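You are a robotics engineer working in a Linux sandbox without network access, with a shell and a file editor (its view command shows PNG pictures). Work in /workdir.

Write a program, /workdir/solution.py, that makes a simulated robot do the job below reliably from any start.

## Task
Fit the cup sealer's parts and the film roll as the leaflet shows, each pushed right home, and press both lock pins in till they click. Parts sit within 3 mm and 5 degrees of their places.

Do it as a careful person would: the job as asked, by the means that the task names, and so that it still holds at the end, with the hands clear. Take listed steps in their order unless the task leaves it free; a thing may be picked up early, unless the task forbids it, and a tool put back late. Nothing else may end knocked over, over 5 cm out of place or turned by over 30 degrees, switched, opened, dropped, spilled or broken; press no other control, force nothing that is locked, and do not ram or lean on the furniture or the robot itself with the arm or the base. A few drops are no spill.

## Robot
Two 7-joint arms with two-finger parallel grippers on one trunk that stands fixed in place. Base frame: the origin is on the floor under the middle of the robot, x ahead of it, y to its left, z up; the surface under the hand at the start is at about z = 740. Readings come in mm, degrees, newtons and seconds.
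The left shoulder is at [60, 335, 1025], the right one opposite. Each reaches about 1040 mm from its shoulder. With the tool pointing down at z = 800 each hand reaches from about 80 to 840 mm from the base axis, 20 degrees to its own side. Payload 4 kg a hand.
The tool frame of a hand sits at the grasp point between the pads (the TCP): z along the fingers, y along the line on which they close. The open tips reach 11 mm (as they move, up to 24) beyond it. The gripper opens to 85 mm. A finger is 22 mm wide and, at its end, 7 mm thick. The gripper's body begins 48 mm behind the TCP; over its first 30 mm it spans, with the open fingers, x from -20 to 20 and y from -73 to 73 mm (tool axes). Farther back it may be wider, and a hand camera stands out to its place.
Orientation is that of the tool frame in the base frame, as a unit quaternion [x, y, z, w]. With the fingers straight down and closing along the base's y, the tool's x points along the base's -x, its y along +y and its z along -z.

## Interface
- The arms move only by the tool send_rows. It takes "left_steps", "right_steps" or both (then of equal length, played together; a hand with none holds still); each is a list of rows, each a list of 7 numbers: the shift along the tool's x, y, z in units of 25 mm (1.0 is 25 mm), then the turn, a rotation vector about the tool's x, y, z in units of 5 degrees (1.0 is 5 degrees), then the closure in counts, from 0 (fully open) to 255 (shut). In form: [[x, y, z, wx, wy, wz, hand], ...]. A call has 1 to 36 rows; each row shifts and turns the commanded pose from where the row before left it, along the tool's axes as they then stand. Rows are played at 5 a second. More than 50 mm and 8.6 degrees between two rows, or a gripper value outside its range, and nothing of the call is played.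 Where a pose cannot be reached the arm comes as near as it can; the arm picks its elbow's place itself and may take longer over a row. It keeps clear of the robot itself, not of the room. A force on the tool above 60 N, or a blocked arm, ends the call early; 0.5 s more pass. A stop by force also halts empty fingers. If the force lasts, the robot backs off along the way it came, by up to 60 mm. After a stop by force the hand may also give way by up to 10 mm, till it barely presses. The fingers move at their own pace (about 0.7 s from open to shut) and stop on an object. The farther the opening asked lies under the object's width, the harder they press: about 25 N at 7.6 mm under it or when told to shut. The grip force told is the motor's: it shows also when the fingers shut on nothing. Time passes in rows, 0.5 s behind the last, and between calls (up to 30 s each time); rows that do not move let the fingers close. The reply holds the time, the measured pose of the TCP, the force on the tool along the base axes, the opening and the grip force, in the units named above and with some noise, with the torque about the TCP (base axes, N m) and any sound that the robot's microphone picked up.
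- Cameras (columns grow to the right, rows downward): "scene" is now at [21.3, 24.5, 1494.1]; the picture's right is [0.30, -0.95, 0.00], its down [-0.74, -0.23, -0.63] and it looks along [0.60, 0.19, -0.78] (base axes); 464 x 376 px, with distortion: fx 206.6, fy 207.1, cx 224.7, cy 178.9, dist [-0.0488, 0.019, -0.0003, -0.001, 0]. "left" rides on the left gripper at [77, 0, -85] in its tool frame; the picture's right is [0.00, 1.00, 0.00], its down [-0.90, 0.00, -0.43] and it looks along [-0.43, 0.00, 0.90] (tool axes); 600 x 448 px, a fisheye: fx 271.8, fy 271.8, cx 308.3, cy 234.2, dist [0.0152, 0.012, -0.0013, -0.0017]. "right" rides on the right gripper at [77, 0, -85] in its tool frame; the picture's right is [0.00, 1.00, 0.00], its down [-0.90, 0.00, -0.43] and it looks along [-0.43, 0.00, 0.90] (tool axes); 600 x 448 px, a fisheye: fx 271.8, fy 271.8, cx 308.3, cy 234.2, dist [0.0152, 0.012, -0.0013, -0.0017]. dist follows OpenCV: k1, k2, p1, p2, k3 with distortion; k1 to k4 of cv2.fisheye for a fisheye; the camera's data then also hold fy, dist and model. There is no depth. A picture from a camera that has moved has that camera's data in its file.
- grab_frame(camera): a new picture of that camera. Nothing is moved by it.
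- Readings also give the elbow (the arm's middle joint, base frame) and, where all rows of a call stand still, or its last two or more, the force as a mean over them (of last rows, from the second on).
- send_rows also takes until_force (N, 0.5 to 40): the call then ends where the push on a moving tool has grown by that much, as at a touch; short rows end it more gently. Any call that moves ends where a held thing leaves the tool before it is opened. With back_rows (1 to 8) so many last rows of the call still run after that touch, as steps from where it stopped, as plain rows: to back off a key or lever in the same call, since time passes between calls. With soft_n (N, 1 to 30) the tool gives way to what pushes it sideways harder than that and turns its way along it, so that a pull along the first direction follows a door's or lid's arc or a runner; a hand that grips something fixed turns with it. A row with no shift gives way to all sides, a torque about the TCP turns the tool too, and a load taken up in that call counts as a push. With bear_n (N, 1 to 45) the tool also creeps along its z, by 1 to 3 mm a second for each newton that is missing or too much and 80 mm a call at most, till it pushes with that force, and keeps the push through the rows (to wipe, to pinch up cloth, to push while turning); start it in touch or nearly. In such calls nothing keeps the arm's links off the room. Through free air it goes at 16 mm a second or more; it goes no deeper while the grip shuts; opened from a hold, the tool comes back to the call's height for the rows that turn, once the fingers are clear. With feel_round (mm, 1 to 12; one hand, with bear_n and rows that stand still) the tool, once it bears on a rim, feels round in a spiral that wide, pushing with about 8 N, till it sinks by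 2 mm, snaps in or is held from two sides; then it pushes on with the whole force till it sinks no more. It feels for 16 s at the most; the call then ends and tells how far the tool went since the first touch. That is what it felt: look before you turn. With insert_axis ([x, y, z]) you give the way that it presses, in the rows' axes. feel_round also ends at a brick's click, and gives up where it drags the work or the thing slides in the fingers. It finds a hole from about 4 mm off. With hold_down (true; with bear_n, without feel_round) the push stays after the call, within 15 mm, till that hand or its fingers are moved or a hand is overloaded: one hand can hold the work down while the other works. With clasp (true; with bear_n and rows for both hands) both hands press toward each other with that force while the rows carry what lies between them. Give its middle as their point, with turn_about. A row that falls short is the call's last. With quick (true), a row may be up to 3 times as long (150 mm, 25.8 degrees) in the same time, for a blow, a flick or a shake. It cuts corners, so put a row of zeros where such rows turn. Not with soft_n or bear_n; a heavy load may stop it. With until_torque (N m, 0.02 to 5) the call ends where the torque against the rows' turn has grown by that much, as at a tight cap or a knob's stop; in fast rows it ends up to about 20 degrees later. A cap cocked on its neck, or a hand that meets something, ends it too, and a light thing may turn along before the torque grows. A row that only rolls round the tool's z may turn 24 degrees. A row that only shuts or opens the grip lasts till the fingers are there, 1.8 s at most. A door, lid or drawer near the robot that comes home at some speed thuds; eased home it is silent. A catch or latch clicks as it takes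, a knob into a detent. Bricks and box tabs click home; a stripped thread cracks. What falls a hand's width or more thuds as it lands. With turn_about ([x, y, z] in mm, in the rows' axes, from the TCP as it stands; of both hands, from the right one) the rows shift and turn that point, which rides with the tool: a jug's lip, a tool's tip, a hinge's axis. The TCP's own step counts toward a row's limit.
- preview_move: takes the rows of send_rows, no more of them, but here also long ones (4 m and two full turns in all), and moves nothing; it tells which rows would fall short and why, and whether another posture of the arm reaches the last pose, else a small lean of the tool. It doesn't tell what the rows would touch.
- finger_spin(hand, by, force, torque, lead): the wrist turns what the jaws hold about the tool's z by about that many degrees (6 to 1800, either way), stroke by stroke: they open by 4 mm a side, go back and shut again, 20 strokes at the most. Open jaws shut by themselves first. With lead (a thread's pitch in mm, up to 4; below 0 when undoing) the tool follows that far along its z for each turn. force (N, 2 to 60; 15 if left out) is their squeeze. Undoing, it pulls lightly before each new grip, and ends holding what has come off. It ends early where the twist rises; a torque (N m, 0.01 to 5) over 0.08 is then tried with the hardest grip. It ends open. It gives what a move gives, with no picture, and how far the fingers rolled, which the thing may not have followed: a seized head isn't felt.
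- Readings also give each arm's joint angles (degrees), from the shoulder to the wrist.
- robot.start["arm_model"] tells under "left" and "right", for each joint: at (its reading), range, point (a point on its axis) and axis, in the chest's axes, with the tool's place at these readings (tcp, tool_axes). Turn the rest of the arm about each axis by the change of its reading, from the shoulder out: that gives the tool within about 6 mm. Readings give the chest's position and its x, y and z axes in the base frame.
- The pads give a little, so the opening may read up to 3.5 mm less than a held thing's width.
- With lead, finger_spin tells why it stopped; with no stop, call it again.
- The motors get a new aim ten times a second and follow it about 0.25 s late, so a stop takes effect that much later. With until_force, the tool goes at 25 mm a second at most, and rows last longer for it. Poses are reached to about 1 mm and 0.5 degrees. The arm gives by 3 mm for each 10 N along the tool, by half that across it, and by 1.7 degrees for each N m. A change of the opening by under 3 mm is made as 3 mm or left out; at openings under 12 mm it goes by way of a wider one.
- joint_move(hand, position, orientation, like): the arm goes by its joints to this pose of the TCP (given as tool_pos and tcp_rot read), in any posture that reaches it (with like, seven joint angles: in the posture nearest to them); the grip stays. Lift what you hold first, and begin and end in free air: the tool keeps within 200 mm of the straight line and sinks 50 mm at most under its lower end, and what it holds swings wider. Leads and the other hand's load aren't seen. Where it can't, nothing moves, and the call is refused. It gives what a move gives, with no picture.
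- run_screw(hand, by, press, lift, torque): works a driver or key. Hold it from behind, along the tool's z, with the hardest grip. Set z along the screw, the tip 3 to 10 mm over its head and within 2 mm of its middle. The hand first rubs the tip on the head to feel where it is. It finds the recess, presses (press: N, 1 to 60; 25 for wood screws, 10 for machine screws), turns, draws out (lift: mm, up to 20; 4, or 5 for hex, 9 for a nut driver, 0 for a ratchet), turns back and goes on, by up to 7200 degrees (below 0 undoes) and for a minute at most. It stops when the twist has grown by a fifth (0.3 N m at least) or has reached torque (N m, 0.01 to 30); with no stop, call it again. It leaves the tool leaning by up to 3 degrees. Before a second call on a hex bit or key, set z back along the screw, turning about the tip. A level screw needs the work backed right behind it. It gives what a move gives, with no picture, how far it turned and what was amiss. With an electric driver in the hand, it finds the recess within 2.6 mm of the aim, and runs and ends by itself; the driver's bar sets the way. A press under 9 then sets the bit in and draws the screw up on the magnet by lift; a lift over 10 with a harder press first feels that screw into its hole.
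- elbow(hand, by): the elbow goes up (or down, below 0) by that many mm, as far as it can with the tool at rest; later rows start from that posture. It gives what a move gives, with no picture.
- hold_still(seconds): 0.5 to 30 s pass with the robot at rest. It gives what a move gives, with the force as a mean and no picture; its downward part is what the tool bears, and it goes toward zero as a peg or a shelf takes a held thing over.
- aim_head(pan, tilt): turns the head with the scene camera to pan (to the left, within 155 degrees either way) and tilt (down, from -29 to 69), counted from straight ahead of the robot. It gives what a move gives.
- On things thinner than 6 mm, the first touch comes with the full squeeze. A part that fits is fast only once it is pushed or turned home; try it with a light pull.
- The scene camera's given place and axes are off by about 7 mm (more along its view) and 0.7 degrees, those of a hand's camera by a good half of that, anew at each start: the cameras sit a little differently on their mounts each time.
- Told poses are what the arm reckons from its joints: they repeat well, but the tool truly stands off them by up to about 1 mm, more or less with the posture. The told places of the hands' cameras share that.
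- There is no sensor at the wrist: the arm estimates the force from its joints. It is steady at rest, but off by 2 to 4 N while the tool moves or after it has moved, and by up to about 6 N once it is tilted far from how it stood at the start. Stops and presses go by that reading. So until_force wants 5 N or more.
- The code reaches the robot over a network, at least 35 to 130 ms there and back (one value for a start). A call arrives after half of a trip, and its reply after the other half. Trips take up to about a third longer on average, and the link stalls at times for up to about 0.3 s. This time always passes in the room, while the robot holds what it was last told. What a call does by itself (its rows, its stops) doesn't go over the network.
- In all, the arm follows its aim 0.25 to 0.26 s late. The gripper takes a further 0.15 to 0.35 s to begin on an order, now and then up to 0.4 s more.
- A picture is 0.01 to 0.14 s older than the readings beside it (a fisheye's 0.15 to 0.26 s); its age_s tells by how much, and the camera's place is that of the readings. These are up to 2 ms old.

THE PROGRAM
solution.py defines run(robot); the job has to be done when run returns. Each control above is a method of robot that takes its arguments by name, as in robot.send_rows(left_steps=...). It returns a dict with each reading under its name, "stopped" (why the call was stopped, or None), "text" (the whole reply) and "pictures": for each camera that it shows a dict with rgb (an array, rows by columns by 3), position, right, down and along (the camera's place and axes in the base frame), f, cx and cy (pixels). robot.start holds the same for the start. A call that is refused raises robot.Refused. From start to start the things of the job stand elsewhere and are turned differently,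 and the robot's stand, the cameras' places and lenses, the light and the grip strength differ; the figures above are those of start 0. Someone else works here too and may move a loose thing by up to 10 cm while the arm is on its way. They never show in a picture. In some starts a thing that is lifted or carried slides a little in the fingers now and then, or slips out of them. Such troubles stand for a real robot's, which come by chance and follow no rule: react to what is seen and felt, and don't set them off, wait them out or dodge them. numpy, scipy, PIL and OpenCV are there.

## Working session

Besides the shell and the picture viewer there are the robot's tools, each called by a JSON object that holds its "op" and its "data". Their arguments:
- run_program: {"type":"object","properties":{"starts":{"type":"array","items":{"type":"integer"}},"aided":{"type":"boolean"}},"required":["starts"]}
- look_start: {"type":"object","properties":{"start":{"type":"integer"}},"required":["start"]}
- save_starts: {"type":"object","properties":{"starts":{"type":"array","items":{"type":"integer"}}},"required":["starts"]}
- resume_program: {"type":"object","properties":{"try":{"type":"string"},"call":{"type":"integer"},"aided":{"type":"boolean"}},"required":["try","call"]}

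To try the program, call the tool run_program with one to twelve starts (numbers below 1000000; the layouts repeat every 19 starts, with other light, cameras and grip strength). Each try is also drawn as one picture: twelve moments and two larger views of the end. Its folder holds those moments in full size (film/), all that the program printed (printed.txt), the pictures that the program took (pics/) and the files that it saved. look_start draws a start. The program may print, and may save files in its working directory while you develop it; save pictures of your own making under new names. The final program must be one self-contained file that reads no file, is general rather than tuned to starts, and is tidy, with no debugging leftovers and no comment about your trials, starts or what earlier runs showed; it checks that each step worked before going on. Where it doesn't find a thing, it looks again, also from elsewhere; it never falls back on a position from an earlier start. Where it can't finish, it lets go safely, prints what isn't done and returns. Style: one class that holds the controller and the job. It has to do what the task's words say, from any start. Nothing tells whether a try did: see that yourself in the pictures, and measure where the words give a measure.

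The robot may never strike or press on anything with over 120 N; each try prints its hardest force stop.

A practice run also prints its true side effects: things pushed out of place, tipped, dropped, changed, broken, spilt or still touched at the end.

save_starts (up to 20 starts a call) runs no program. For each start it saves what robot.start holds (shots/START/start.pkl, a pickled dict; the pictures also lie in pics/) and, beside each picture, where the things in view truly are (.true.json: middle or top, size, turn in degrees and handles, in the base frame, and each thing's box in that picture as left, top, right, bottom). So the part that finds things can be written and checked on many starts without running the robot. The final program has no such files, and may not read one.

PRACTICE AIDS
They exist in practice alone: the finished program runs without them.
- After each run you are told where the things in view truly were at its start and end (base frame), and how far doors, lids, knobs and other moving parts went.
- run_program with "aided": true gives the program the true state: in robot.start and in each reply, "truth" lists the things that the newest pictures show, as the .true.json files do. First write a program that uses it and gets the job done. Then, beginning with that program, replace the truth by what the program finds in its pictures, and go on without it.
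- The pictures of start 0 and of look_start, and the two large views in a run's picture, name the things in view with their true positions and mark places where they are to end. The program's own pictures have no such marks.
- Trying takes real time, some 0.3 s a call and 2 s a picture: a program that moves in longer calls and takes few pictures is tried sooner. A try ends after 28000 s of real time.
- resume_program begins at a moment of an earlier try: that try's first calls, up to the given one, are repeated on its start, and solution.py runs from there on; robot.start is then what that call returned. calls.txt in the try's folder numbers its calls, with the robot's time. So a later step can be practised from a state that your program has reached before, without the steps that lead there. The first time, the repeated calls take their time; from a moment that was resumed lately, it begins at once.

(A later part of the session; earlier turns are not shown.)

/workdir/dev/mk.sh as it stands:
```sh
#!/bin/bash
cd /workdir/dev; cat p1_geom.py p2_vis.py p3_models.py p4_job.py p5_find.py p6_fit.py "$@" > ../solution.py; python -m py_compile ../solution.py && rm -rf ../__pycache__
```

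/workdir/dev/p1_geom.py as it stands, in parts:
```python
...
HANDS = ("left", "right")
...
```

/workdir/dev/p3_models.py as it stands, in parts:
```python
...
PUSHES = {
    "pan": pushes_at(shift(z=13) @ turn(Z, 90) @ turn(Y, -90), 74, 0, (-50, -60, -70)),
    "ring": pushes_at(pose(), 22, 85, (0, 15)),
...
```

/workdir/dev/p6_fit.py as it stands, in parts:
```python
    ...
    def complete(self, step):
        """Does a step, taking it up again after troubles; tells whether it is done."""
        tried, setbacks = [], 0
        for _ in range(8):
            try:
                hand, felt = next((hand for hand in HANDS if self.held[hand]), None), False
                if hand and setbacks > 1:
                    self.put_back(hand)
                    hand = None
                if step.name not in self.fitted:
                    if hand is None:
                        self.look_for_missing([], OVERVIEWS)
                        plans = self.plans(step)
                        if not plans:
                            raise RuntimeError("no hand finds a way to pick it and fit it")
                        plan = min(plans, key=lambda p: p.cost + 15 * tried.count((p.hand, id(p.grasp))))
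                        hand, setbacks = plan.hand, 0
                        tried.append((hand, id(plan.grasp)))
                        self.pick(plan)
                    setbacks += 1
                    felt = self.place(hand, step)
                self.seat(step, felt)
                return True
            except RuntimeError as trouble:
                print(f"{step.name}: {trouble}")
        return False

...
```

View /workdir/start0/pics/000_scene.png

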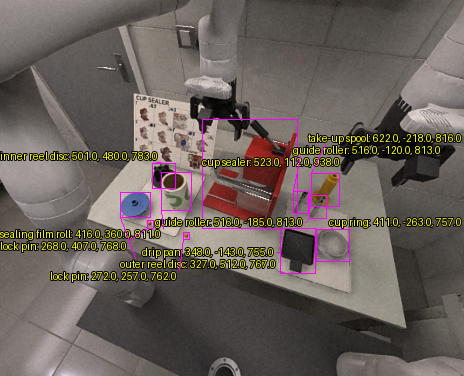

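```bash
cd /workdir/dev; export OMP_NUM_THREADS=1 OPENBLAS_NUM_THREADS=1
sed -i 's/74, 0, (-50, -60, -70))/74, 0, (50, 60, 70))/' p3_models.py
python - <<'E'
import re
s=open('p6_fit.py').read()
s=s.replace('''        tried, setbacks = [], 0
        for _ in range(8):
            try:
                hand, felt = next((hand for hand in HANDS if self.held[hand]), None), False
''','''        tried, setbacks, felt = [], 0, False
        for _ in range(8):
            try:
                hand = next((hand for hand in HANDS if self.held[hand]), None)
''')
open('p6_fit.py','w').write(s)
E
(PUSH=1 timeout 560 python fake.py 3 8 6 > /tmp/f1.txt 2>&1 &) ; timeout 560 python fake.py 1 2 4 5 7 > /tmp/f2.txt 2>&1; sleep 5; grep -v "slid\|enter" /tmp/f1.txt | cut -c1-150; grep -v "slid\|enter" /tmp/f2.txt | cut -c1-150
```

```text
layout 3
 surveyed 4 8 81.89048933575336
[33 82s] PLAN drip pan left cost 73 tilt 25 w 40 cam up n=6 0.7s
[68 147s] PLAN cup ring right cost 52 tilt 0 w 6.4 cam dn n=10 1.7s
[107 213s] PLAN left guide roller right cost 53 tilt 20 w 17.7 cam up n=12 2.2s
[141 272s] PLAN right guide roller left cost 61 tilt 30 w 17.7 cam up n=12 1.4s
[179 344s] PLAN inner reel disc left cost 59 tilt 45 w 4 cam up n=7 1.0s
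[217 417s] PLAN film roll right cost 113 tilt 35 w 13.2 cam up n=8 3.5s
[251 485s] PLAN outer reel disc right cost 52 tilt 30 w 26 cam up n=8 2.3s
[284 539s] PLAN take-up spool right cost 31 tilt 45 w 44 cam dn n=16 2.3s
[320 607s] PLAN left lock pin right cost 50 tilt 15 w 16 cam up n=34 4.6s
[354 660s] PLAN right lock pin right cost 28 tilt 15 w 16 cam up n=18 4.2s
All parts are fitted.
clock 708.6767449437992 calls 387 pics 91
layout 8
 surveyed 4 8 84.50982862583159
[33 85s] PLAN drip pan right cost 166 tilt 18 w 40 cam up n=2 1.3s
[77 178s] PLAN cup ring right cost 56 tilt 0 w 6.4 cam dn n=10 1.9s
[111 233s] PLAN left guide roller right cost 53 tilt 20 w 17.7 cam up n=14 2.3s
[145 294s] PLAN right guide roller left cost 78 tilt 40 w 17.7 cam up n=8 1.6s
[182 364s] PLAN inner reel disc left cost 58 tilt 45 w 4 cam up n=8 1.2s
[218 434s] PLAN film roll left cost 109 tilt 35 w 13.2 cam up n=8 4.2s
[249 494s] PLAN outer reel disc left cost 62 tilt 30 w 26 cam up n=10 2.2s
[281 547s] PLAN take-up spool right cost 50 tilt 60 w 44 cam dn n=14 2.1s
[317 616s] PLAN left lock pin left cost 52 tilt 15 w 16 cam dn n=40 3.8s
[352 674s] PLAN right lock pin left cost 34 tilt 30 w 16 cam dn n=20 4.4s
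All parts are fitted.
clock 735.6182820426441 calls 389 pics 91
layout 6
 surveyed 4 8 89.16760423907935
[36 89s] PLAN drip pan left cost 75 tilt 25 w 40 cam up n=10 0.8s
[71 152s] PLAN cup ring right cost 62 tilt 0 w 6.4 cam dn n=10 1.8s
[109 222s] PLAN left guide roller right cost 49 tilt 30 w 17.7 cam up n=12 2.4s
[143 280s] PLAN right guide roller right cost 60 tilt 20 w 17.7 cam up n=12 1.8s
[179 344s] PLAN inner reel disc left cost 42 tilt 45 w 4 cam dn n=8 1.6s
[217 420s] PLAN film roll left cost 100 tilt 35 w 13.2 cam up n=8 3.6s
[250 482s] PLAN outer reel disc left cost 51 tilt 30 w 26 cam up n=8 1.8s
[283 540s] PLAN take-up spool right cost 38 tilt 60 w 44 cam dn n=14 2.2s
[319 611s] PLAN left lock pin left cost 45 tilt 15 w 16 cam up n=31 3.4s
[356 674s] PLAN right lock pin left cost 28 tilt 15 w 16 cam up n=18 3.2s
All parts are fitted.
clock 731.3901524866228 calls 392 pics 91
layout 1
 surveyed 4 8 83.03493237421009
[33 83s] PLAN drip pan left cost 82 tilt 18 w 40 cam up n=2 0.6s
[61 131s] PLAN cup ring left cost 61 tilt 12 w 6.4 cam up n=10 1.4s
[88 172s] PLAN left guide roller right cost 70 tilt 20 w 17.7 cam dn n=12 1.8s
[126 242s] PLAN right guide roller left cost 77 tilt 30 w 17.7 cam dn n=7 1.0s
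[168 327s] PLAN inner reel disc left cost 54 tilt 45 w 4 cam dn n=7 1.0s
[206 398s] PLAN film roll left cost 114 tilt 35 w 13.2 cam dn n=8 3.4s
[239 464s] PLAN outer reel disc right cost 69 tilt 30 w 26 cam dn n=12 2.1s
[276 530s] PLAN take-up spool right cost 44 tilt 45 w 44 cam dn n=12 1.9s
[313 601s] PLAN left lock pin left cost 50 tilt 15 w 16 cam up n=28 3.6s
[344 655s] PLAN right lock pin left cost 102 tilt 75 w 16 cam up n=6 0.7s
All parts are fitted.
clock 715.6774645102238 calls 377 pics 87
layout 2
 surveyed 4 8 85.3393558153792
[32 85s] PLAN drip pan left cost 90 tilt 25 w 40 cam up n=6 0.8s
[60 137s] PLAN cup ring left cost 59 tilt 0 w 6.4 cam dn n=12 2.4s
[86 177s] PLAN left guide roller right cost 81 tilt 30 w 17.7 cam up n=12 2.5s
[122 244s] PLAN right guide roller right cost 54 tilt 30 w 17.7 cam up n=12 1.9s
[157 307s] PLAN inner reel disc left cost 52 tilt 45 w 4 cam dn n=7 1.9s
[196 383s] PLAN film roll left cost 102 tilt 35 w 13.2 cam dn n=8 3.4s
[228 446s] PLAN outer reel disc left cost 58 tilt 30 w 26 cam dn n=6 2.0s
[261 506s] PLAN take-up spool left cost 35 tilt 45 w 44 cam dn n=16 2.6s
[295 571s] PLAN left lock pin left cost 54 tilt 15 w 16 cam up n=34 3.9s
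[323 615s] PLAN right lock pin left cost 27 tilt 15 w 16 cam up n=18 3.5s
All parts are fitted.
clock 664.5673411865239 calls 352 pics 87
layout 4
 surveyed 4 8 82.61675965565686
[33 83s] PLAN drip pan left cost 72 tilt 25 w 40 cam up n=6 0.7s
[60 130s] PLAN cup ring right cost 52 tilt 0 w 6.4 cam dn n=10 2.1s
[89 177s] PLAN left guide roller right cost 49 tilt 30 w 17.7 cam dn n=12 2.3s
[123 237s] PLAN right guide roller right cost 63 tilt 40 w 17.7 cam up n=12 1.8s
[158 297s] PLAN inner reel disc left cost 53 tilt 45 w 4 cam dn n=7 1.5s
[195 369s] PLAN film roll right cost 112 tilt 35 w 13.2 cam up n=8 3.3s
[229 436s] PLAN outer reel disc right cost 51 tilt 30 w 26 cam up n=8 2.2s
[262 492s] PLAN take-up spool right cost 33 tilt 45 w 44 cam up n=12 1.9s
[301 569s] PLAN left lock pin right cost 49 tilt 15 w 16 cam dn n=34 4.0s
[327 608s] PLAN right lock pin right cost 27 tilt 15 w 16 cam dn n=18 2.9s
All parts are fitted.
clock 648.8225912679932 calls 354 pics 87
layout 5
 surveyed 4 8 81.16458310332008
[32 81s] PLAN drip pan left cost 74 tilt 25 w 40 cam up n=2 0.5s
[60 129s] PLAN cup ring left cost 56 tilt 0 w 6.4 cam dn n=12 1.5s
[86 170s] PLAN left guide roller right cost 61 tilt 20 w 17.7 cam dn n=12 1.5s
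[122 235s] PLAN right guide roller left cost 76 tilt 30 w 17.7 cam dn n=9 1.7s
[163 322s] PLAN inner reel disc left cost 64 tilt 45 w 4 cam dn n=7 1.1s
[204 399s] PLAN film roll left cost 121 tilt 35 w 13.2 cam dn n=6 2.8s
[234 456s] PLAN outer reel disc left cost 65 tilt 45 w 26 cam dn n=10 1.7s
[265 506s] PLAN take-up spool right cost 47 tilt 45 w 44 cam dn n=14 1.3s
[301 576s] PLAN left lock pin left cost 52 tilt 0 w 16 cam dn n=38 3.1s
[330 621s] PLAN right lock pin left cost 33 tilt 15 w 16 cam dn n=18 3.1s
All parts are fitted.
clock 672.5124707223915 calls 362 pics 87
layout 7
 surveyed 4 8 78.7610608004444
[31 79s] PLAN drip pan left cost 87 tilt 25 w 40 cam up n=4 0.6s
[63 142s] PLAN cup ring right cost 59 tilt 0 w 6.4 cam dn n=12 1.9s
[93 192s] PLAN left guide roller right cost 56 tilt 20 w 17.7 cam up n=12 1.4s
[128 253s] PLAN right guide roller left cost 70 tilt 30 w 17.7 cam up n=7 0.9s
[166 331s] PLAN inner reel disc left cost 73 tilt 45 w 4 cam up n=7 0.8s
[203 403s] PLAN film roll right cost 112 tilt 35 w 13.2 cam up n=8 3.6s
[240 474s] PLAN outer reel disc right cost 48 tilt 30 w 26 cam up n=8 1.8s
[271 524s] PLAN take-up spool right cost 35 tilt 45 w 44 cam dn n=14 1.5s
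[307 591s] PLAN left lock pin right cost 45 tilt 15 w 16 cam up n=36 2.0s
[333 628s] PLAN right lock pin right cost 23 tilt 15 w 16 cam up n=18 2.1s
All parts are fitted.
clock 670.6544682041042 calls 361 pics 87
```

```bash
cd /workdir/dev; ./mk.sh d_common.py; nproc; free -g | head -2
```

```text
2
               total        used        free      shared  buff/cache   available
Mem:               3           0           3           0           0           3
```

{"op": "run_program", "data": {"starts": [1,3,5,7,9,12], "aided": true}}

```text
start 1: the program ran to its end; ended at 1028 s after 671 calls; force stops 0; side effects: none; picture: runs/011_start1/film.png
truly, at the start (base frame, mm): cup sealer middle [477.0, -2.0, 938.0], turned -94.0 degrees; drip pan middle [348.0, -243.0, 755.0], turned -90.0 degrees; cup ring middle [344.0, -379.0, 757.0], turned -79.0 degrees; guide roller middle [516.0, -220.0, 813.0], turned -90.0 degrees; guide roller middle [516.0, -285.0, 813.0], turned -90.0 degrees; inner reel disc middle [485.0, 384.0, 783.0], turned -89.0 degrees; sealing film roll middle [402.0, 263.0, 811.0], turned -89.0 degrees; outer reel disc middle [297.0, 408.0, 767.0], turned 118.0 degrees; take-up spool middle [641.0, -315.0, 816.0], turned 75.0 degrees; lock pin middle [328.0, 276.0, 768.0], turned 172.0 degrees; lock pin middle [260.0, 257.0, 754.0], turned 97.0 degrees; right sealer tray middle [416.0, -305.0, 758.0], turned -90.0 degrees
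truly, at the end (base frame, mm): cup sealer middle [477.0, -2.0, 938.0], turned -94.0 degrees; drip pan middle [389.0, 4.0, 765.0], turned -94.0 degrees; cup ring middle [406.0, 3.0, 879.0], turned -47.0 degrees; guide roller middle [529.0, -88.0, 895.0], turned 86.0 degrees; guide roller middle [540.0, 75.0, 895.0], turned -94.0 degrees; inner reel disc middle [567.0, 110.0, 979.0], turned -94.0 degrees; sealing film roll middle [534.0, 112.0, 978.0], turned 86.0 degrees; outer reel disc middle [474.0, 116.0, 979.0], turned -94.0 degrees; take-up spool middle [512.0, -123.0, 979.0], turned -94.0 degrees; lock pin middle [446.0, 118.0, 989.0], turned 147.0 degrees; lock pin middle [260.0, 257.0, 754.0], turned 97.0 degrees
left lock pin: it is not right home
left lock pin: it is not right home
left lock pin: it is not right home
left lock pin: it is not right home
left lock pin: it is not right home
left lock pin: it is not right home
left lock pin: it is not right home
left lock pin: it is not right home
[668 1021s] FAILED left lock pin
Not done: left lock pin, right lock pin

start 3: the program ran to its end; ended at 824 s after 532 calls; force stops 0; side effects: none; picture: runs/011_start3/film.png
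truly, at the start (base frame, mm): cup sealer middle [533.0, 66.0, 938.0], turned -89.0 degrees; drip pan middle [398.0, -193.0, 755.0], turned -90.0 degrees; cup ring middle [461.0, -313.0, 757.0], turned -90.0 degrees; guide roller middle [566.0, -170.0, 813.0], turned -90.0 degrees; guide roller middle [566.0, -235.0, 813.0], turned -90.0 degrees; inner reel disc middle [551.0, 430.0, 783.0], turned -90.0 degrees; sealing film roll middle [466.0, 310.0, 811.0], turned -90.0 degrees; outer reel disc middle [403.0, 459.0, 767.0], turned 169.0 degrees; take-up spool middle [571.0, -325.0, 822.0], turned -90.0 degrees; lock pin middle [277.0, 327.0, 762.0], turned 137.0 degrees; lock pin middle [358.0, 155.0, 762.0], turned -111.0 degrees
truly, at the end (base frame, mm): cup sealer middle [519.0, 64.0, 938.0], turned -87.0 degrees; drip pan middle [430.0, 58.0, 765.0], turned -86.0 degrees; cup ring middle [448.0, 60.0, 879.0], turned -37.0 degrees; guide roller middle [572.0, 149.0, 895.0], turned 93.0 degrees; guide roller middle [581.0, -15.0, 895.0], turned 93.0 degrees; inner reel disc middle [594.0, 187.0, 979.0], turned 93.0 degrees; sealing film roll middle [562.0, 185.0, 978.0], turned 93.0 degrees; outer reel disc middle [403.0, 459.0, 767.0], turned 169.0 degrees; take-up spool middle [571.0, -325.0, 822.0], turned -90.0 degrees; lock pin middle [277.0, 327.0, 762.0], turned 137.0 degrees; lock pin middle [358.0, 155.0, 762.0], turned -111.0 degrees
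inner reel disc: it is not right home
inner reel disc: it is not right home
inner reel disc: it is not right home
inner reel disc: it is not right home
film roll: it is not right home
film roll: it is not right home
film roll: it is not right home
film roll: it is not right home
film roll: it is not right home
film roll: it is not right home
film roll: it is not right home
film roll: it is not right home
[528 813s] FAILED film roll
Not done: film roll, outer reel disc, take-up spool, left lock pin, right lock pin

start 5: the program ran to its end; ended at 1035 s after 706 calls; force stops 0; side effects: none; picture: runs/011_start5/film.png
truly, at the start (base frame, mm): cup sealer middle [478.0, 54.0, 938.0], turned -88.0 degrees; drip pan middle [348.0, -193.0, 755.0], turned -90.0 degrees; cup ring middle [411.0, -313.0, 757.0], turned -90.0 degrees; guide roller middle [516.0, -170.0, 813.0], turned -90.0 degrees; guide roller middle [516.0, -235.0, 813.0], turned -90.0 degrees; inner reel disc middle [501.0, 430.0, 783.0], turned -90.0 degrees; sealing film roll middle [416.0, 310.0, 811.0], turned -90.0 degrees; outer reel disc middle [331.0, 430.0, 767.0], turned -90.0 degrees; take-up spool middle [618.0, -253.0, 816.0], turned -26.0 degrees; lock pin middle [351.0, 236.0, 762.0], turned 118.0 degrees; lock pin middle [254.0, 220.0, 762.0], turned 154.0 degrees
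truly, at the end (base frame, mm): cup sealer middle [478.0, 53.0, 938.0], turned -88.0 degrees; drip pan middle [388.0, 50.0, 765.0], turned -87.0 degrees; cup ring middle [406.0, 51.0, 879.0], turned -139.0 degrees; guide roller middle [533.0, 137.0, 895.0], turned 92.0 degrees; guide roller middle [538.0, -27.0, 895.0], turned 92.0 degrees; inner reel disc middle [556.0, 174.0, 979.0], turned -88.0 degrees; sealing film roll middle [523.0, 173.0, 978.0], turned 92.0 degrees; outer reel disc middle [463.0, 171.0, 979.0], turned 92.0 degrees; take-up spool middle [525.0, -63.0, 979.0], turned 92.0 degrees; lock pin middle [351.0, 236.0, 762.0], turned 118.0 degrees; lock pin middle [435.0, 170.0, 989.0], turned 57.0 degrees
cup ring: the ring is no longer where it was seen
left lock pin: it is not right home
left lock pin: it is not right home
left lock pin: it is not right home
left lock pin: it is not right home
left lock pin: it is not right home
left lock pin: it is not right home
left lock pin: it is not right home
left lock pin: it is not right home
[704 1030s] FAILED left lock pin
Not done: left lock pin, right lock pin

start 7: the program ran to its end; ended at 625 s after 355 calls; force stops 0; side effects: none; picture: runs/011_start7/film.png
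truly, at the start (base frame, mm): cup sealer middle [481.0, 49.0, 938.0], turned -93.0 degrees; drip pan middle [348.0, -193.0, 755.0], turned -90.0 degrees; cup ring middle [411.0, -313.0, 757.0], turned -90.0 degrees; guide roller middle [516.0, -170.0, 813.0], turned -90.0 degrees; guide roller middle [516.0, -235.0, 813.0], turned -90.0 degrees; inner reel disc middle [501.0, 430.0, 783.0], turned -90.0 degrees; sealing film roll middle [416.0, 310.0, 811.0], turned -90.0 degrees; outer reel disc middle [309.0, 448.0, 767.0], turned 173.0 degrees; take-up spool middle [542.0, -427.0, 816.0], turned 166.0 degrees; lock pin middle [249.0, 258.0, 762.0], turned -152.0 degrees; lock pin middle [246.0, 186.0, 762.0], turned -18.0 degrees; right sealer tray middle [416.0, -255.0, 758.0], turned -90.0 degrees; left sealer tray middle [416.0, 375.0, 751.0], turned -90.0 degrees
truly, at the end (base frame, mm): cup sealer middle [484.0, 54.0, 938.0], turned -95.0 degrees; drip pan middle [396.0, 62.0, 765.0], turned -95.0 degrees; cup ring middle [412.0, 61.0, 879.0], turned -61.0 degrees; guide roller middle [474.0, 143.0, 765.0], turned 88.0 degrees; guide roller middle [549.0, 130.0, 895.0], turned 84.0 degrees; inner reel disc middle [501.0, 430.0, 783.0], turned -90.0 degrees; sealing film roll middle [416.0, 310.0, 811.0], turned -90.0 degrees; outer reel disc middle [309.0, 448.0, 767.0], turned 173.0 degrees; take-up spool middle [542.0, -427.0, 816.0], turned 166.0 degrees; lock pin middle [249.0, 258.0, 762.0], turned -152.0 degrees; lock pin middle [246.0, 186.0, 762.0], turned -18.0 degrees
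left guide roller: the roller is not on the sealer
left guide roller: the roller is no longer where it was seen
right guide roller: the roller is no longer where it was seen
right guide roller: no hand finds a way to pick it and fit it
right guide roller: no hand finds a way to pick it and fit it
right guide roller: no hand finds a way to pick it and fit it
right guide roller: no hand finds a way to pick it and fit it
right guide roller: no hand finds a way to pick it and fit it
right guide roller: no hand finds a way to pick it and fit it
right guide roller: no hand finds a way to pick it and fit it
[355 625s] FAILED right guide roller
Not done: right guide roller, inner reel disc, film rol

start 9: the program ran to its end; ended at 1146 s after 726 calls; force stops 0; side effects: none; picture: runs/011_start9/film.png
truly, at the start (base frame, mm): cup sealer middle [547.0, 100.0, 938.0], turned -10.0 degrees; drip pan middle [348.0, -143.0, 755.0], turned -90.0 degrees; cup ring middle [411.0, -263.0, 757.0], turned -90.0 degrees; guide roller middle [516.0, -120.0, 813.0], turned -90.0 degrees; guide roller middle [516.0, -185.0, 813.0], turned -90.0 degrees; inner reel disc middle [496.0, 480.0, 783.0], turned -94.0 degrees; sealing film roll middle [403.0, 366.0, 811.0], turned -94.0 degrees; outer reel disc middle [327.0, 492.0, 767.0], turned -94.0 degrees; take-up spool middle [521.0, -275.0, 822.0], turned -90.0 degrees; lock pin middle [278.0, 406.0, 768.0], turned 31.0 degrees; lock pin middle [307.0, 142.0, 762.0], turned -172.0 degrees; right sealer tray middle [416.0, -205.0, 758.0], turned -90.0 degrees
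truly, at the end (base frame, mm): cup sealer middle [546.0, 101.0, 938.0], turned -10.0 degrees; drip pan middle [530.0, 14.0, 765.0], turned -10.0 degrees; cup ring middle [533.0, 30.0, 879.0], turned 0.0 degrees; guide roller middle [637.0, 143.0, 895.0], turned 170.0 degrees; inner reel disc middle [444.0, 203.0, 979.0], turned -10.0 degrees; sealing film roll middle [438.0, 171.0, 978.0], turned 170.0 degrees; outer reel disc middle [427.0, 111.0, 979.0], turned -10.0 degrees; take-up spool middle [670.0, 122.0, 979.0], turned -10.0 degrees; lock pin middle [278.0, 406.0, 768.0], turned 31.0 degrees; lock pin middle [423.0, 83.0, 989.0], turned -154.0 degrees
inner reel disc: it is not right home
inner reel disc: it is not right home
take-up spool: it is not right home
take-up spool: it is not right home
take-up spool: it is not right home
left lock pin: it is not right home
left lock pin: it is not right home
left lock pin: it is not right home
left lock pin: it is not right home
left lock pin: it is not right home
left lock pin: it is not right home
left lock pin: it is not right home
left lock pin: it is not right home
[723 1139s] FAILED left lock pin
Not done: left lock pin, right lock pin

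start 12: the program ran to its end; ended at 1121 s after 724 calls; force stops 0; side effects: none; picture: runs/011_start12/film.png
truly, at the start (base frame, mm): cup sealer middle [468.0, 69.0, 938.0], turned -90.0 degrees; drip pan middle [358.0, -187.0, 755.0], turned -90.0 degrees; cup ring middle [394.0, -325.0, 758.0], turned -7.0 degrees; guide roller middle [526.0, -164.0, 813.0], turned -90.0 degrees; guide roller middle [526.0, -229.0, 813.0], turned -90.0 degrees; inner reel disc middle [485.0, 429.0, 783.0], turned -92.0 degrees; sealing film roll middle [396.0, 312.0, 811.0], turned -92.0 degrees; outer reel disc middle [335.0, 444.0, 767.0], turned -91.0 degrees; take-up spool middle [531.0, -319.0, 822.0], turned -90.0 degrees; lock pin middle [319.0, 349.0, 768.0], turned 113.0 degrees; lock pin middle [293.0, 129.0, 762.0], turned 112.0 degrees
truly, at the end (base frame, mm): cup sealer middle [468.0, 69.0, 938.0], turned -90.0 degrees; drip pan middle [379.0, 69.0, 765.0], turned -90.0 degrees; cup ring middle [396.0, 69.0, 879.0], turned 30.0 degrees; guide roller middle [526.0, 152.0, 895.0], turned 90.0 degrees; guide roller middle [526.0, -13.0, 895.0], turned 90.0 degrees; inner reel disc middle [550.0, 188.0, 979.0], turned -90.0 degrees; sealing film roll middle [517.0, 187.0, 978.0], turned 90.0 degrees; outer reel disc middle [456.0, 187.0, 979.0], turned -90.0 degrees; take-up spool middle [511.0, -48.0, 979.0], turned -90.0 degrees; lock pin middle [319.0, 349.0, 768.0], turned 113.0 degrees; lock pin middle [428.0, 187.0, 989.0], turned 131.0 degrees
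drip pan: the pan slipped out of the left hand
left lock pin: it is not right home
left lock pin: it is not right home
left lock pin: it is not right home
left lock pin: it is not right home
left lock pin: it is not right home
left lock pin: it is not right home
left lock pin: it is not right home
left lock pin: it is not right home
[721 1114s] FAILED left lock pin
Not done: left lock pin, right lock pin
```

```bash
cd /workdir/runs; cut -c1-190 011_start1/log.txt | head -230
```

```text
[11 19s] mounts 4 0.72 [476.66  -5.58 737.01 -94.13]
[11 19s] mounts 4 0.23 [561.07 -12.43 740.47  85.55]
[11 19s] mounts 4 0.28 [474.04  -8.3  737.5   86.39]
[37 101s] mounts 10 0.73 [476.51  -2.21 740.02 -93.89] [ 4.8   1.8   0.19 -0.21 -0.05 -0.03] [ 1.2  -0.64  7.18  0.04  0.02 -0.53] [0.76 0.75 0.78 0.67 0.85 0.79 0.65 0.84 0.64 0.63 0.68 0.5
[37 101s] found spool [ 641 -315  742] 0.72 | outer disc [296 408 746] 0.74 | pan [ 348 -244  744] 0.94 | inner disc [483 384 746] 0.74 | pin [236 251 750] LYING 0.62 | pin [326 277 743] 0.5
[37 101s] SAVED 0 real 339s robot 127s
[37 101s] PLAN drip pan left cost 80 tilt 18 w 40 cam up n=2 1.7s
[43 142s]   track pan [-0.3  1.8  2.2] at [ 347.7 -242.2  746.5] 0.39 0.87 0.87 [127] err [ 0.3 -0.8 -0.5] -0
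[49 149s]   track pan [-0.2 -0.2 -0.2] at [ 347.5 -242.4  746.3] 0.69 0.87 0.87 [127 167] err [ 0.6 -0.6 -0.3] -0
[55 155s]   track pan [ 0.1 -0.1  0.2] at [ 347.6 -242.5  746.5] 0.68 0.87 0.87 [167 201] err [ 0.5 -0.5 -0.5] -0
[60 161s]   grip left 40.0 38.3
[66 166s]   held  true-est [ 1.1  1.  -0.1] -0
[69 170s]   held  true-est [0.9 0.4 0.5] -0
[69 170s]   sealer [-0.2  0.4  0.8  0. ] 0.96/147
[75 180s]   held  true-est [0.9 1.  0.7] -0
[75 180s]   sealer [-0.4  0.2  0.8  0. ] 0.84/398
[79 184s]   enter rim 8.0 left 16.1
[80 186s]     send l 15.1mm {'until_f': 6} F [0.3 0.  2.6] at [  -0.5 -175.    44.8] o 40.0  
[81 188s]     send l 4.5mm {'until_f': 5} F [ 0.8 -0.8  3.5] at [  -0.1 -174.2   43.5] o 40.0 STOP row 5 (left hand): the force on the tool changed b 
[83 191s]     send l 18.0mm {'until_f': 8.0} F [ 0.7 -1.3  2.1] at [  -0.1 -157.1   44.2] o 40.0  
[84 193s]     send l 13.5mm {'until_f': 8.0} F [ 1.  -1.4  1.8] at [  -0.6 -151.9   44. ] o 40.0 STOP row 8 (left hand): the force on the tool changed b 
[84 193s]   slid drip pan short 0 left 1.6 felt True
[87 198s] DONE drip pan
[87 198s] SAVED 1 real 481s robot 263s
[87 198s] PLAN cup ring left cost 61 tilt 12 w 6.4 cam up n=10 1.8s
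[92 208s]   track ring [-0.9  1.9  1.7] at [ 343.6 -379.   746.3] 0.54 0.74 0.74 [302] err [ 0.4 -0.  -0.3] -0
[98 214s]   track ring [ 0.  -0.1  0.1] at [ 343.6 -379.1  746.4] 0.50 0.72 0.72 [302 383] err [ 0.4  0.1 -0.4] -0
[104 220s]   track ring [ 0.1 -0.1  0. ] at [ 343.7 -379.1  746.4] 0.46 0.68 0.67 [383 399] err [ 0.3  0.1 -0.4] -0
[109 226s]   grip left 5.3 37.0
[115 232s]   held  true-est [1.5 0.3 0.1] -0
[119 239s]   held  true-est [1.7 0.6 0. ] 1
[119 239s]   sealer [ 0.  -0.5  0.2 -0. ] 0.73/449
[125 245s]   held  true-est [1.5 1.  0.3] -0
[125 245s]   sealer [ 0.  -0.   0.2 -0. ] 0.75/916
[131 250s]   held  true-est [ 1.5  0.1 -0.2] 1
[131 250s]   sealer [0.1 0.  0.2 0. ] 0.78/919
[135 254s]   enter rim 10 left 17.3
[136 256s]     send l 14.3mm {'until_f': 6} F [-0.7 -0.  -0.4] at [-44.5 -87.3 171.2] o 5.3  
[137 258s]     send l 8.4mm {'until_f': 8.0} F [ 0.5 -0.5  2.3] at [-44.2 -87.1 169.4] o 5.3 STOP row 6 (left hand): the force on the tool changed b 
[137 258s]   slid cup ring short 0 left -0.1 felt True
[140 262s] DONE cup ring
[140 262s] SAVED 2 real 579s robot 356s
[140 262s] PLAN left guide roller right cost 69 tilt 20 w 17.7 cam dn n=12 2.6s
[147 278s]   track roller [0.6 0.9 2.3] at [ 516.9 -284.8  746. ] 0.79 0.85 0.84 [85] err [-0.8 -0.2 -0.5] -0
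[153 284s]   track roller [0.  0.  0.1] at [ 517.  -284.8  746.1] 0.79 0.88 0.88 [ 85 104] err [-0.8 -0.2 -0.6] -0
[159 290s]   track roller [ 0.  -0.2  0.2] at [ 517.  -284.9  746.3] 0.77 0.89 0.89 [104 122] err [-0.8 -0.1 -0.8] -0
[164 296s]   grip right 18.0 39.1
[170 301s]   held  true-est [0.8 0.7 0.8] -0
[178 315s]   held  true-est [-0.5  0.5  0.2] 1
[178 315s]   sealer [-0.4  0.5  0.2  0.1] 0.70/609
[184 321s]   held  true-est [ 0.5 -0.2  0.9] -0
[184 321s]   sealer [ 0.1 -0.1  0.3  0. ] 0.71/1207
[188 325s]   enter rim 146.0 left 152.8
[189 327s]     send r 13.8mm {'until_f': 6} F [ 1.1 -1.3 -1.1] at [ -84.6 -152.2  160.6] o 18.0  
[190 335s]     send r 132.5mm {'until_f': 8.0} F [0.1 0.2 0. ] at [-84.  -18.7 160.1] o 18.0  
[191 337s]     send r 11.7mm {'until_f': 8.0} F [ 0.4 -0.6  1. ] at [-83.8 -14.7 159.9] o 18.0 STOP row 8 (right hand): the force on the tool changed  
[191 337s]   slid left guide roller short 0 left 1.0 felt True
[194 343s]   PUSH left guide roller
[199 349s]   sealer [-0.1 -0.2  0.8  0. ] 0.71/633
[204 355s]     send r 24.1mm {'until_f': 8.0} F [-0.1 -2.1 -0.8] at [-79.5 -41.4 154.4] o 12.8  
[205 358s]     send r 12.6mm {'until_f': 8.0} F [ 1.4 -2.6 -0.5] at [-81.  -35.5 154.5] o 12.8 STOP row 10 (right hand): the force on the tool changed 
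[205 358s]   slid left guide roller short 0 left 0.0 felt True
[206 359s]   pushed True
[206 359s] DONE left guide roller
[206 359s] SAVED 3 real 721s robot 491s
[206 359s] PLAN right guide roller left cost 76 tilt 30 w 17.7 cam dn n=7 1.3s
[218 386s]   track roller [-0.5  0.2  1.6] at [ 515.3 -220.5  746.1] 0.78 0.84 0.82 [85] err [ 0.7  0.3 -0.6] -0
[224 393s]   track roller [-0.2  0.2  0. ] at [ 515.1 -220.2  746.1] 0.77 0.85 0.84 [ 87 106] err [ 0.8  0.1 -0.6] -0
[230 399s]   track roller [-0.4  0.2  0.3] at [ 514.8 -220.1  746.4] 0.73 0.85 0.85 [106 122] err [ 1.2  0.  -0.9] -0
[235 404s]   grip left 18.0 38.7
[241 410s]   held  true-est [-1.6 -0.1  1.4] -0
[249 428s]   held  true-est [-1.1  0.2  0.8] 0
[249 428s]   sealer [0.6 0.2 0.7 0. ] 0.68/473
[255 434s]   held  true-est [-0.2 -0.1  1.4] 0
[255 434s]   sealer [ 0.  -0.2  0.5 -0. ] 0.70/970
[259 438s]   enter rim 146.0 left 153.2
[260 440s]     send l 14.2mm {'until_f': 6} F [-1.6 -2.8  1.2] at [  86.3 -153.1  161.7] o 18.0  
[261 448s]     send l 133.4mm {'until_f': 8.0} F [-2.  -4.   2.6] at [ 87.1 -18.8 162.4] o 18.0  
[262 450s]     send l 11.8mm {'until_f': 8.0} F [-3.5 -5.4  1.7] at [ 87.3 -15.2 162.6] o 18.0 STOP row 8 (left hand): the force on the tool changed b 
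[262 450s]   slid right guide roller short 0 left 1.5 felt True
[265 456s]   PUSH right guide roller
[270 462s]   sealer [ 0.5 -0.3  0.4 -0. ] 0.73/557
[275 467s]     send l 24.0mm {'until_f': 8.0} F [-2.1 -7.3  1.8] at [ 79.5 -41.2 155.2] o 12.8  
[276 470s]     send l 12.3mm {'until_f': 8.0} F [-2.7 -6.6  0.7] at [ 80.4 -35.7 155. ] o 12.8 STOP row 10 (left hand): the force on the tool changed  
[276 470s]   slid right guide roller short 0 left 0.2 felt True
[277 471s]   pushed True
[277 471s] DONE right guide roller
[277 471s] SAVED 4 real 890s robot 654s
[277 471s] PLAN inner reel disc left cost 54 tilt 45 w 4 cam dn n=7 1.2s
[287 489s]   track inner disc [0.8 0.2 0.7] at [484.2 384.6 746.4] 0.32 0.94 0.94 [121] err [ 0.8 -0.6 -0.9] -0
[293 496s]   track inner disc [-0.   0.1  0.2] at [484.2 384.7 746.6] 0.29 0.90 0.90 [121 140] err [ 0.8 -0.7 -1.1] -0
[299 502s]   track inner disc [ 0.1 -0.  -0.1] at [484.3 384.7 746.5] 0.31 0.88 0.88 [140 121] err [ 0.7 -0.7 -1. ] -0
[304 507s]   grip left 4.1 35.2
[310 513s]   held  true-est [-0.9 -0.1  0.6] -0
[315 522s]   held  true-est [-0.6  1.1  0.3] 0
[315 522s]   sealer [-1.1  0.2 -0.3  0. ] 0.84/449
[321 528s]   held  true-est [-0.6 -0.2  0.4] 0
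[321 528s]   sealer [ 0.1 -0.  -0.3  0. ] 0.83/891
[325 532s]   enter rim 178.0 left 184.8
[326 534s]     send l 13.8mm {'until_f': 6} F [-1.7 -4.9  2. ] at [-118.1 -123.2  280.9] o 4.1 STOP row 10 (left hand): the force on the tool changed  
[327 542s]     send l 142.4mm {'until_f': 8.0} F [ 2.3 -6.6  1.2] at [-118.    18.9  282. ] o 4.1  
[328 544s]     send l 23.7mm {'until_f': 8.0} F [ 1.1 -3.1  1.8] at [-118.    42.5  281.8] o 4.1  
[329 546s]     send l 13.1mm {'until_f': 8.0} F [-0.  -2.4  2.3] at [-118.    48.8  282. ] o 4.1 STOP row 8 (left hand): the force on the tool changed b 
[329 546s]   slid inner reel disc short 0 left 0.1 felt True
[332 553s]   PUSH inner reel disc
[337 561s]   sealer [ 0.6 -0.1 -0.3 -0. ] 0.63/309
[342 567s]     send l 24.3mm {'until_f': 8.0} F [-0.7 -4.5  0.7] at [-118.4   15.7  251.1] o 20.7  
[343 569s]     send l 12.0mm {'until_f': 8.0} F [ 0.6 -4.3  2.4] at [-117.8   20.7  251. ] o 20.7 STOP row 9 (left hand): the force on the tool changed b 
[343 569s]   slid inner reel disc short 0 left 0.3 felt True
[344 570s]   pushed True
[344 570s] DONE inner reel disc
[344 570s] SAVED 5 real 1085s robot 843s
[344 570s] PLAN film roll right cost 114 tilt 35 w 13.2 cam dn n=8 3.7s
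[353 593s]   track roll [ 1.4 -0.   1.3] at [402.7 262.7 746.8] 0.31 0.73 0.73 [478] err [-0.7  0.3 -0.8] -0
[359 601s]   track roll [ 0.2  0.6 -0.2] at [402.9 263.2 746.6] 0.65 0.72 0.73 [477 541] err [-0.8 -0.1 -0.6] -0
[365 607s]   track roll [-0.2 -0.2  0.2] at [402.7 263.  746.8] 0.24 0.72 0.73 [543 561] err [-0.5  0.2 -0.8] -0
[370 613s]   grip right 13.3 38.3
[376 618s]   held  true-est [1.3 0.6 0.3] 0
[380 627s]   held  true-est [-0.2 -0.  -0.1] -0
[380 627s]   sealer [-0.5  0.9  0.3 -0. ] 0.77/331
[386 633s]   held  true-est [-0.9  0.  -0.3] -0
[386 633s]   sealer [ 0.1  0.2  0.3 -0. ] 0.79/655
[390 636s]   enter rim 173.0 left 179.7
[391 639s]     send r 13.7mm {'until_f': 6} F [ 1.  -1.5 -3.8] at [ -79.4 -177.9  256.1] o 13.3  
[392 647s]     send r 141.6mm {'until_f': 8.0} F [ 2.1 -2.  -2.7] at [-79.  -38.3 254.8] o 13.3  
[392 647s]   slid film roll short 25 left 26.9 felt False
[395 653s]   PUSH film roll
[399 659s]   sealer [ 0.2 -0.5  0.4  0. ] 0.82/246
[404 666s]     send r 50.3mm {'until_f': 8.0} F [ 1.3 -0.6  1.6] at [-118.6  -34.8  240.7] o 78.0  
[405 668s]     send r 12.5mm {'until_f': 8.0} F [ 1.2 -3.3  0.2] at [-118.5  -29.2  241.2] o 78.0 STOP row 9 (right hand): the force on the tool changed  
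[405 668s]   slid film roll short 0 left 0.2 felt True
[406 670s]   pushed True
[406 670s] DONE film roll
[406 670s] SAVED 6 real 1248s robot 997s
[406 670s] PLAN outer reel disc right cost 48 tilt 30 w 26 cam dn n=12 1.6s
[412 683s]   track outer disc [1.6 0.5 0.4] at [297.7 408.  746.5] 0.24 0.67 0.68 [164] err [-0.7  0.  -1. ] -0
[418 689s]   track outer disc [-0.  -0.2  0.2] at [297.7 407.8 746.7] 0.19 0.69 0.69 [164 207] err [-0.7  0.2 -1.2] -0
[424 695s]   track outer disc [ 0.  -0.2  0. ] at [297.7 407.7 746.7] 0.16 0.75 0.75 [207 208] err [-0.7  0.4 -1.2] -0
[429 701s]   grip right 25.2 38.6
[435 706s]   held  true-est [ 0.1 -0.   1.2] -0
[439 715s]   held  true-est [-0.1  0.6  0.7] 0
[439 715s]   sealer [-0.   0.3  0.5  0. ] 0.74/362
[445 720s]   held  true-est [-1.1  0.1  1.1] -0
[445 720s]   sealer [-0.  -0.   0.7  0. ] 0.76/712
[449 724s]   enter rim 69.0 left 76.0
[450 727s]     send r 14.0mm {'until_f': 6} F [ 1.3 -0.4 -2.6] at [-118.1 -109.7  248.2] o 25.2  
[451 730s]     send r 56.3mm {'until_f': 8.0} F [ 1.1 -1.1 -2.2] at [-118.   -52.1  247.7] o 25.2  
[452 732s]     send r 11.4mm {'until_f': 8.0} F [ 1.9 -2.4 -0.6] at [-118.2  -48.7  247.4] o 25.2 STOP row 8 (right hand): the force on the tool changed  
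[452 732s]   slid outer reel disc short 0 left 1.4 felt True
[455 737s]   PUSH outer reel disc
[459 742s]   sealer [-0.1 -0.2  0.7 -0. ] 0.79/308
[464 747s]     send r 24.4mm {'until_f': 8.0} F [ 0.  -0.3 -1.8] at [-116.7  -48.7  237. ] o 49.6  
[465 749s]     send r 12.0mm {'until_f': 8.0} F [ 0.  -3.5  0.3] at [-117.1  -43.6  237. ] o 49.6 STOP row 9 (right hand): the force on the tool changed  
[465 749s]   slid outer reel disc short 0 left 0.2 felt True
[466 751s]   pushed True
[466 751s] DONE outer reel disc
[466 751s] SAVED 7 real 1397s robot 1141s
[466 751s] PLAN take-up spool right cost 42 tilt 45 w 44 cam up n=12 1.7s
[472 762s]   track spool [ 0.7  0.3 -1.7] at [ 641.4 -315.1  740.1] 0.74 0.69 0.74 [109] err [-0.4  0.1 -0.6] -0
[478 769s]   track spool [-0.1  0.1  0.3] at [ 641.3 -315.   740.4] 0.77 0.57 0.78 [109 134] err [-0.3 -0.  -0.9] -0
[484 775s]   track spool [-0.1  0.   0.3] at [ 641.2 -314.9  740.7] 0.79 0.37 0.80 [134 156] err [-0.3 -0.  -1.2] -0
[489 781s]   grip right 43.5 38.7
[495 786s]   held  true-est [0.4 0.3 0.1] -0
[501 800s]   held  true-est [ 1.  -0.2 -0.2] 0
[501 800s]   sealer [ 0.4 -0.1  0.2 -0. ] 0.73/277
[507 805s]   held  true-est [ 0.9 -0.2  0.5] 0
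[507 805s]   sealer [ 0.2 -0.1  0.3 -0.1] 0.71/578
[511 809s]   enter rim 178.0 left 184.4
[512 811s]     send r 13.4mm {'until_f': 6} F [ 1.3 -0.7 -0.4] at [ 117.8 -174.7  245.2] o 43.5  
[513 819s]     send r 141.7mm {'until_f': 8.0} F [-0.  -1.   0.2] at [118.2 -31.9 245.7] o 43.5  
[514 821s]     send r 23.6mm {'until_f': 8.0} F [-0.6 -0.8  0.4] at [117.9  -8.6 245.7] o 43.5  
[515 823s]     send r 11.8mm {'until_f': 8.0} F [ 0.  -0.4 -1.5] at [118.   -3.4 245.6] o 43.5 STOP row 9 (right hand): the force on the tool changed  
[515 823s]   slid take-up spool short 0 left -0.0 felt True
[518 830s]   PUSH take-up spool
[522 836s]   sealer [ 0.2 -0.4  0.2 -0.1] 0.66/327
[527 841s]     send r 23.9mm {'until_f': 8.0} F [ 0.9 -0.1 -0.3] at [116.3 -49.4 243. ] o 30.8  
[528 843s]     send r 13.0mm {'until_f': 8.0} F [ 1.6 -1.8 -0.6] at [115.6 -42.7 243.1] o 30.8 STOP row 10 (right hand): the force on the tool changed 
[528 843s]   slid take-up spool short 0 left -0.3 felt True
[529 845s]   pushed True
[529 845s] DONE take-up spool
[529 845s] SAVED 8 real 1562s robot 1300s
[529 845s] PLAN left lock pin right cost 50 tilt 15 w 16 cam dn n=26 3.3s
[534 855s]   track pin [ 5.4 -0.2 -3. ] at [330.9 276.9 740. ] 0.78 0.76 0.76 [30] err [-2.9 -0.9  5.5] -0
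[540 862s]   track pin [-3.  -0.8  5.9] at [327.9 276.  746. ] 0.63 0.74 0.75 [30 43] err [ 0.1 -0.  -0.5] -0
[546 867s]   track pin [ 0.  0. -0.] at [327.9 276.  746. ] 0.49 0.71 0.68 [45 51] err [ 0.1 -0.  -0.5] -0
[551 873s]   grip right 16.0 39.3
[557 878s]   held  true-est [-0.5 -0.2 -0.3] 1
[560 882s]   held  true-est [0.2 0.4 0.1] 1
[560 882s]   sealer [0.4 0.8 0.1 0.1] 0.76/344
[566 888s]   held  true-est [-0.3 -0.2  0.2] 1
[566 888s]   sealer [0.2 0.2 0.2 0. ] 0.80/731
[572 893s]   held  true-est [-0.4  0.2  0.7] 1
[572 893s]   sealer [-0.1 -0.   0.4  0. ] 0.78/829
[576 896s]   enter rim 19 left 24.0
[577 899s]     send r 12.0mm {'until_f': 6} F [0.1 1.4 0.5] at [-118.5  -43.7  298. ] o 16.0  
[578 900s]     send r 6.1mm {'until_f': 28.0} F [-0.7  0.3  0.2] at [-118.8  -43.7  293. ] o 16.0  
[579 904s]     send r 20.4mm {'until_f': 28.0} F [ 2.2 -1.4 15.1] at [-118.6  -43.9  282.6] o 16.0  {'heard': 'snap'}
[579 904s]   slid left lock pin short 0 left -3.3 felt False
[582 909s]   PUSH left lock pin
[583 911s]   grip right 0.0 31.0
[586 914s]   sealer [ 0.   0.2  0.1 -0. ] 0.78/335
[589 918s]     send r 24.0mm {'until_f': 28.0} F [1.1 0.5 0.2] at [-118.2  -40.1  303.2] o 0.0  
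[590 921s]     send r 18.2mm {'until_f': 28.0} F [ 1.5 -2.  11.8] at [-118.4  -40.5  296. ] o 0.0  
[590 921s]   slid left lock pin short 0 left -2.3 felt False
[591 923s]   pushed False
left lock pin: it is not right home
[591 923s]   PUSH left lock pin
[592 924s]   grip right 0.0 31.5
[595 926s]   sealer [ 0.   0.1  0.  -0. ] 0.78/334
[600 932s]     send r 23.1mm {'until_f': 28.0} F [ 0.8 -0.3  0.4] at [-118.2  -39.6  304.4] o 0.0  
[601 935s]     send r 19.5mm {'until_f': 28.0} F [ 2.5 -1.5 13.2] at [-118.9  -39.7  295.6] o 0.0  
[601 935s]   slid left lock pin short 0 left -2.6 felt False
[602 937s]   pushed False
left lock pin: it is not right home
[602 937s]   PUSH left lock pin
[603 938s]   grip right 0.0 31.8
[606 940s]   sealer [-0.1 -0.2  0.   0. ] 0.80/327
[611 946s]     send r 23.6mm {'until_f': 28.0} F [ 1.5 -1.4 -0.9] at [-117.7  -39.4  304.2] o 0.0  
[612 950s]     send r 19.3mm {'until_f': 28.0} F [ 2.3 -1.1 13.6] at [-118.   -39.3  295.9] o 0.0  
[612 950s]   slid left lock pin short 0 left -2.3 felt False
[613 951s]   pushed False
left lock pin: it is not right home
[613 951s]   PUSH left lock pin
[614 953s]   grip right 0.0 31.4
[617 955s]   sealer [ 0.1 -0.1  0.   0. ] 0.80/334
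[622 960s]     send r 23.9mm {'until_f': 28.0} F [ 2.2 -1.6 -1.6] at [-118.4  -40.   303.3] o 0.0  
[623 964s]     send r 18.4mm {'until_f': 28.0} F [ 1.2 -2.6 13.4] at [-118.6  -40.2  295.9] o 0.0  
[623 964s]   slid left lock pin short 0 left -2.3 felt False
[624 965s]   pushed False
left lock pin: it is not right home
```

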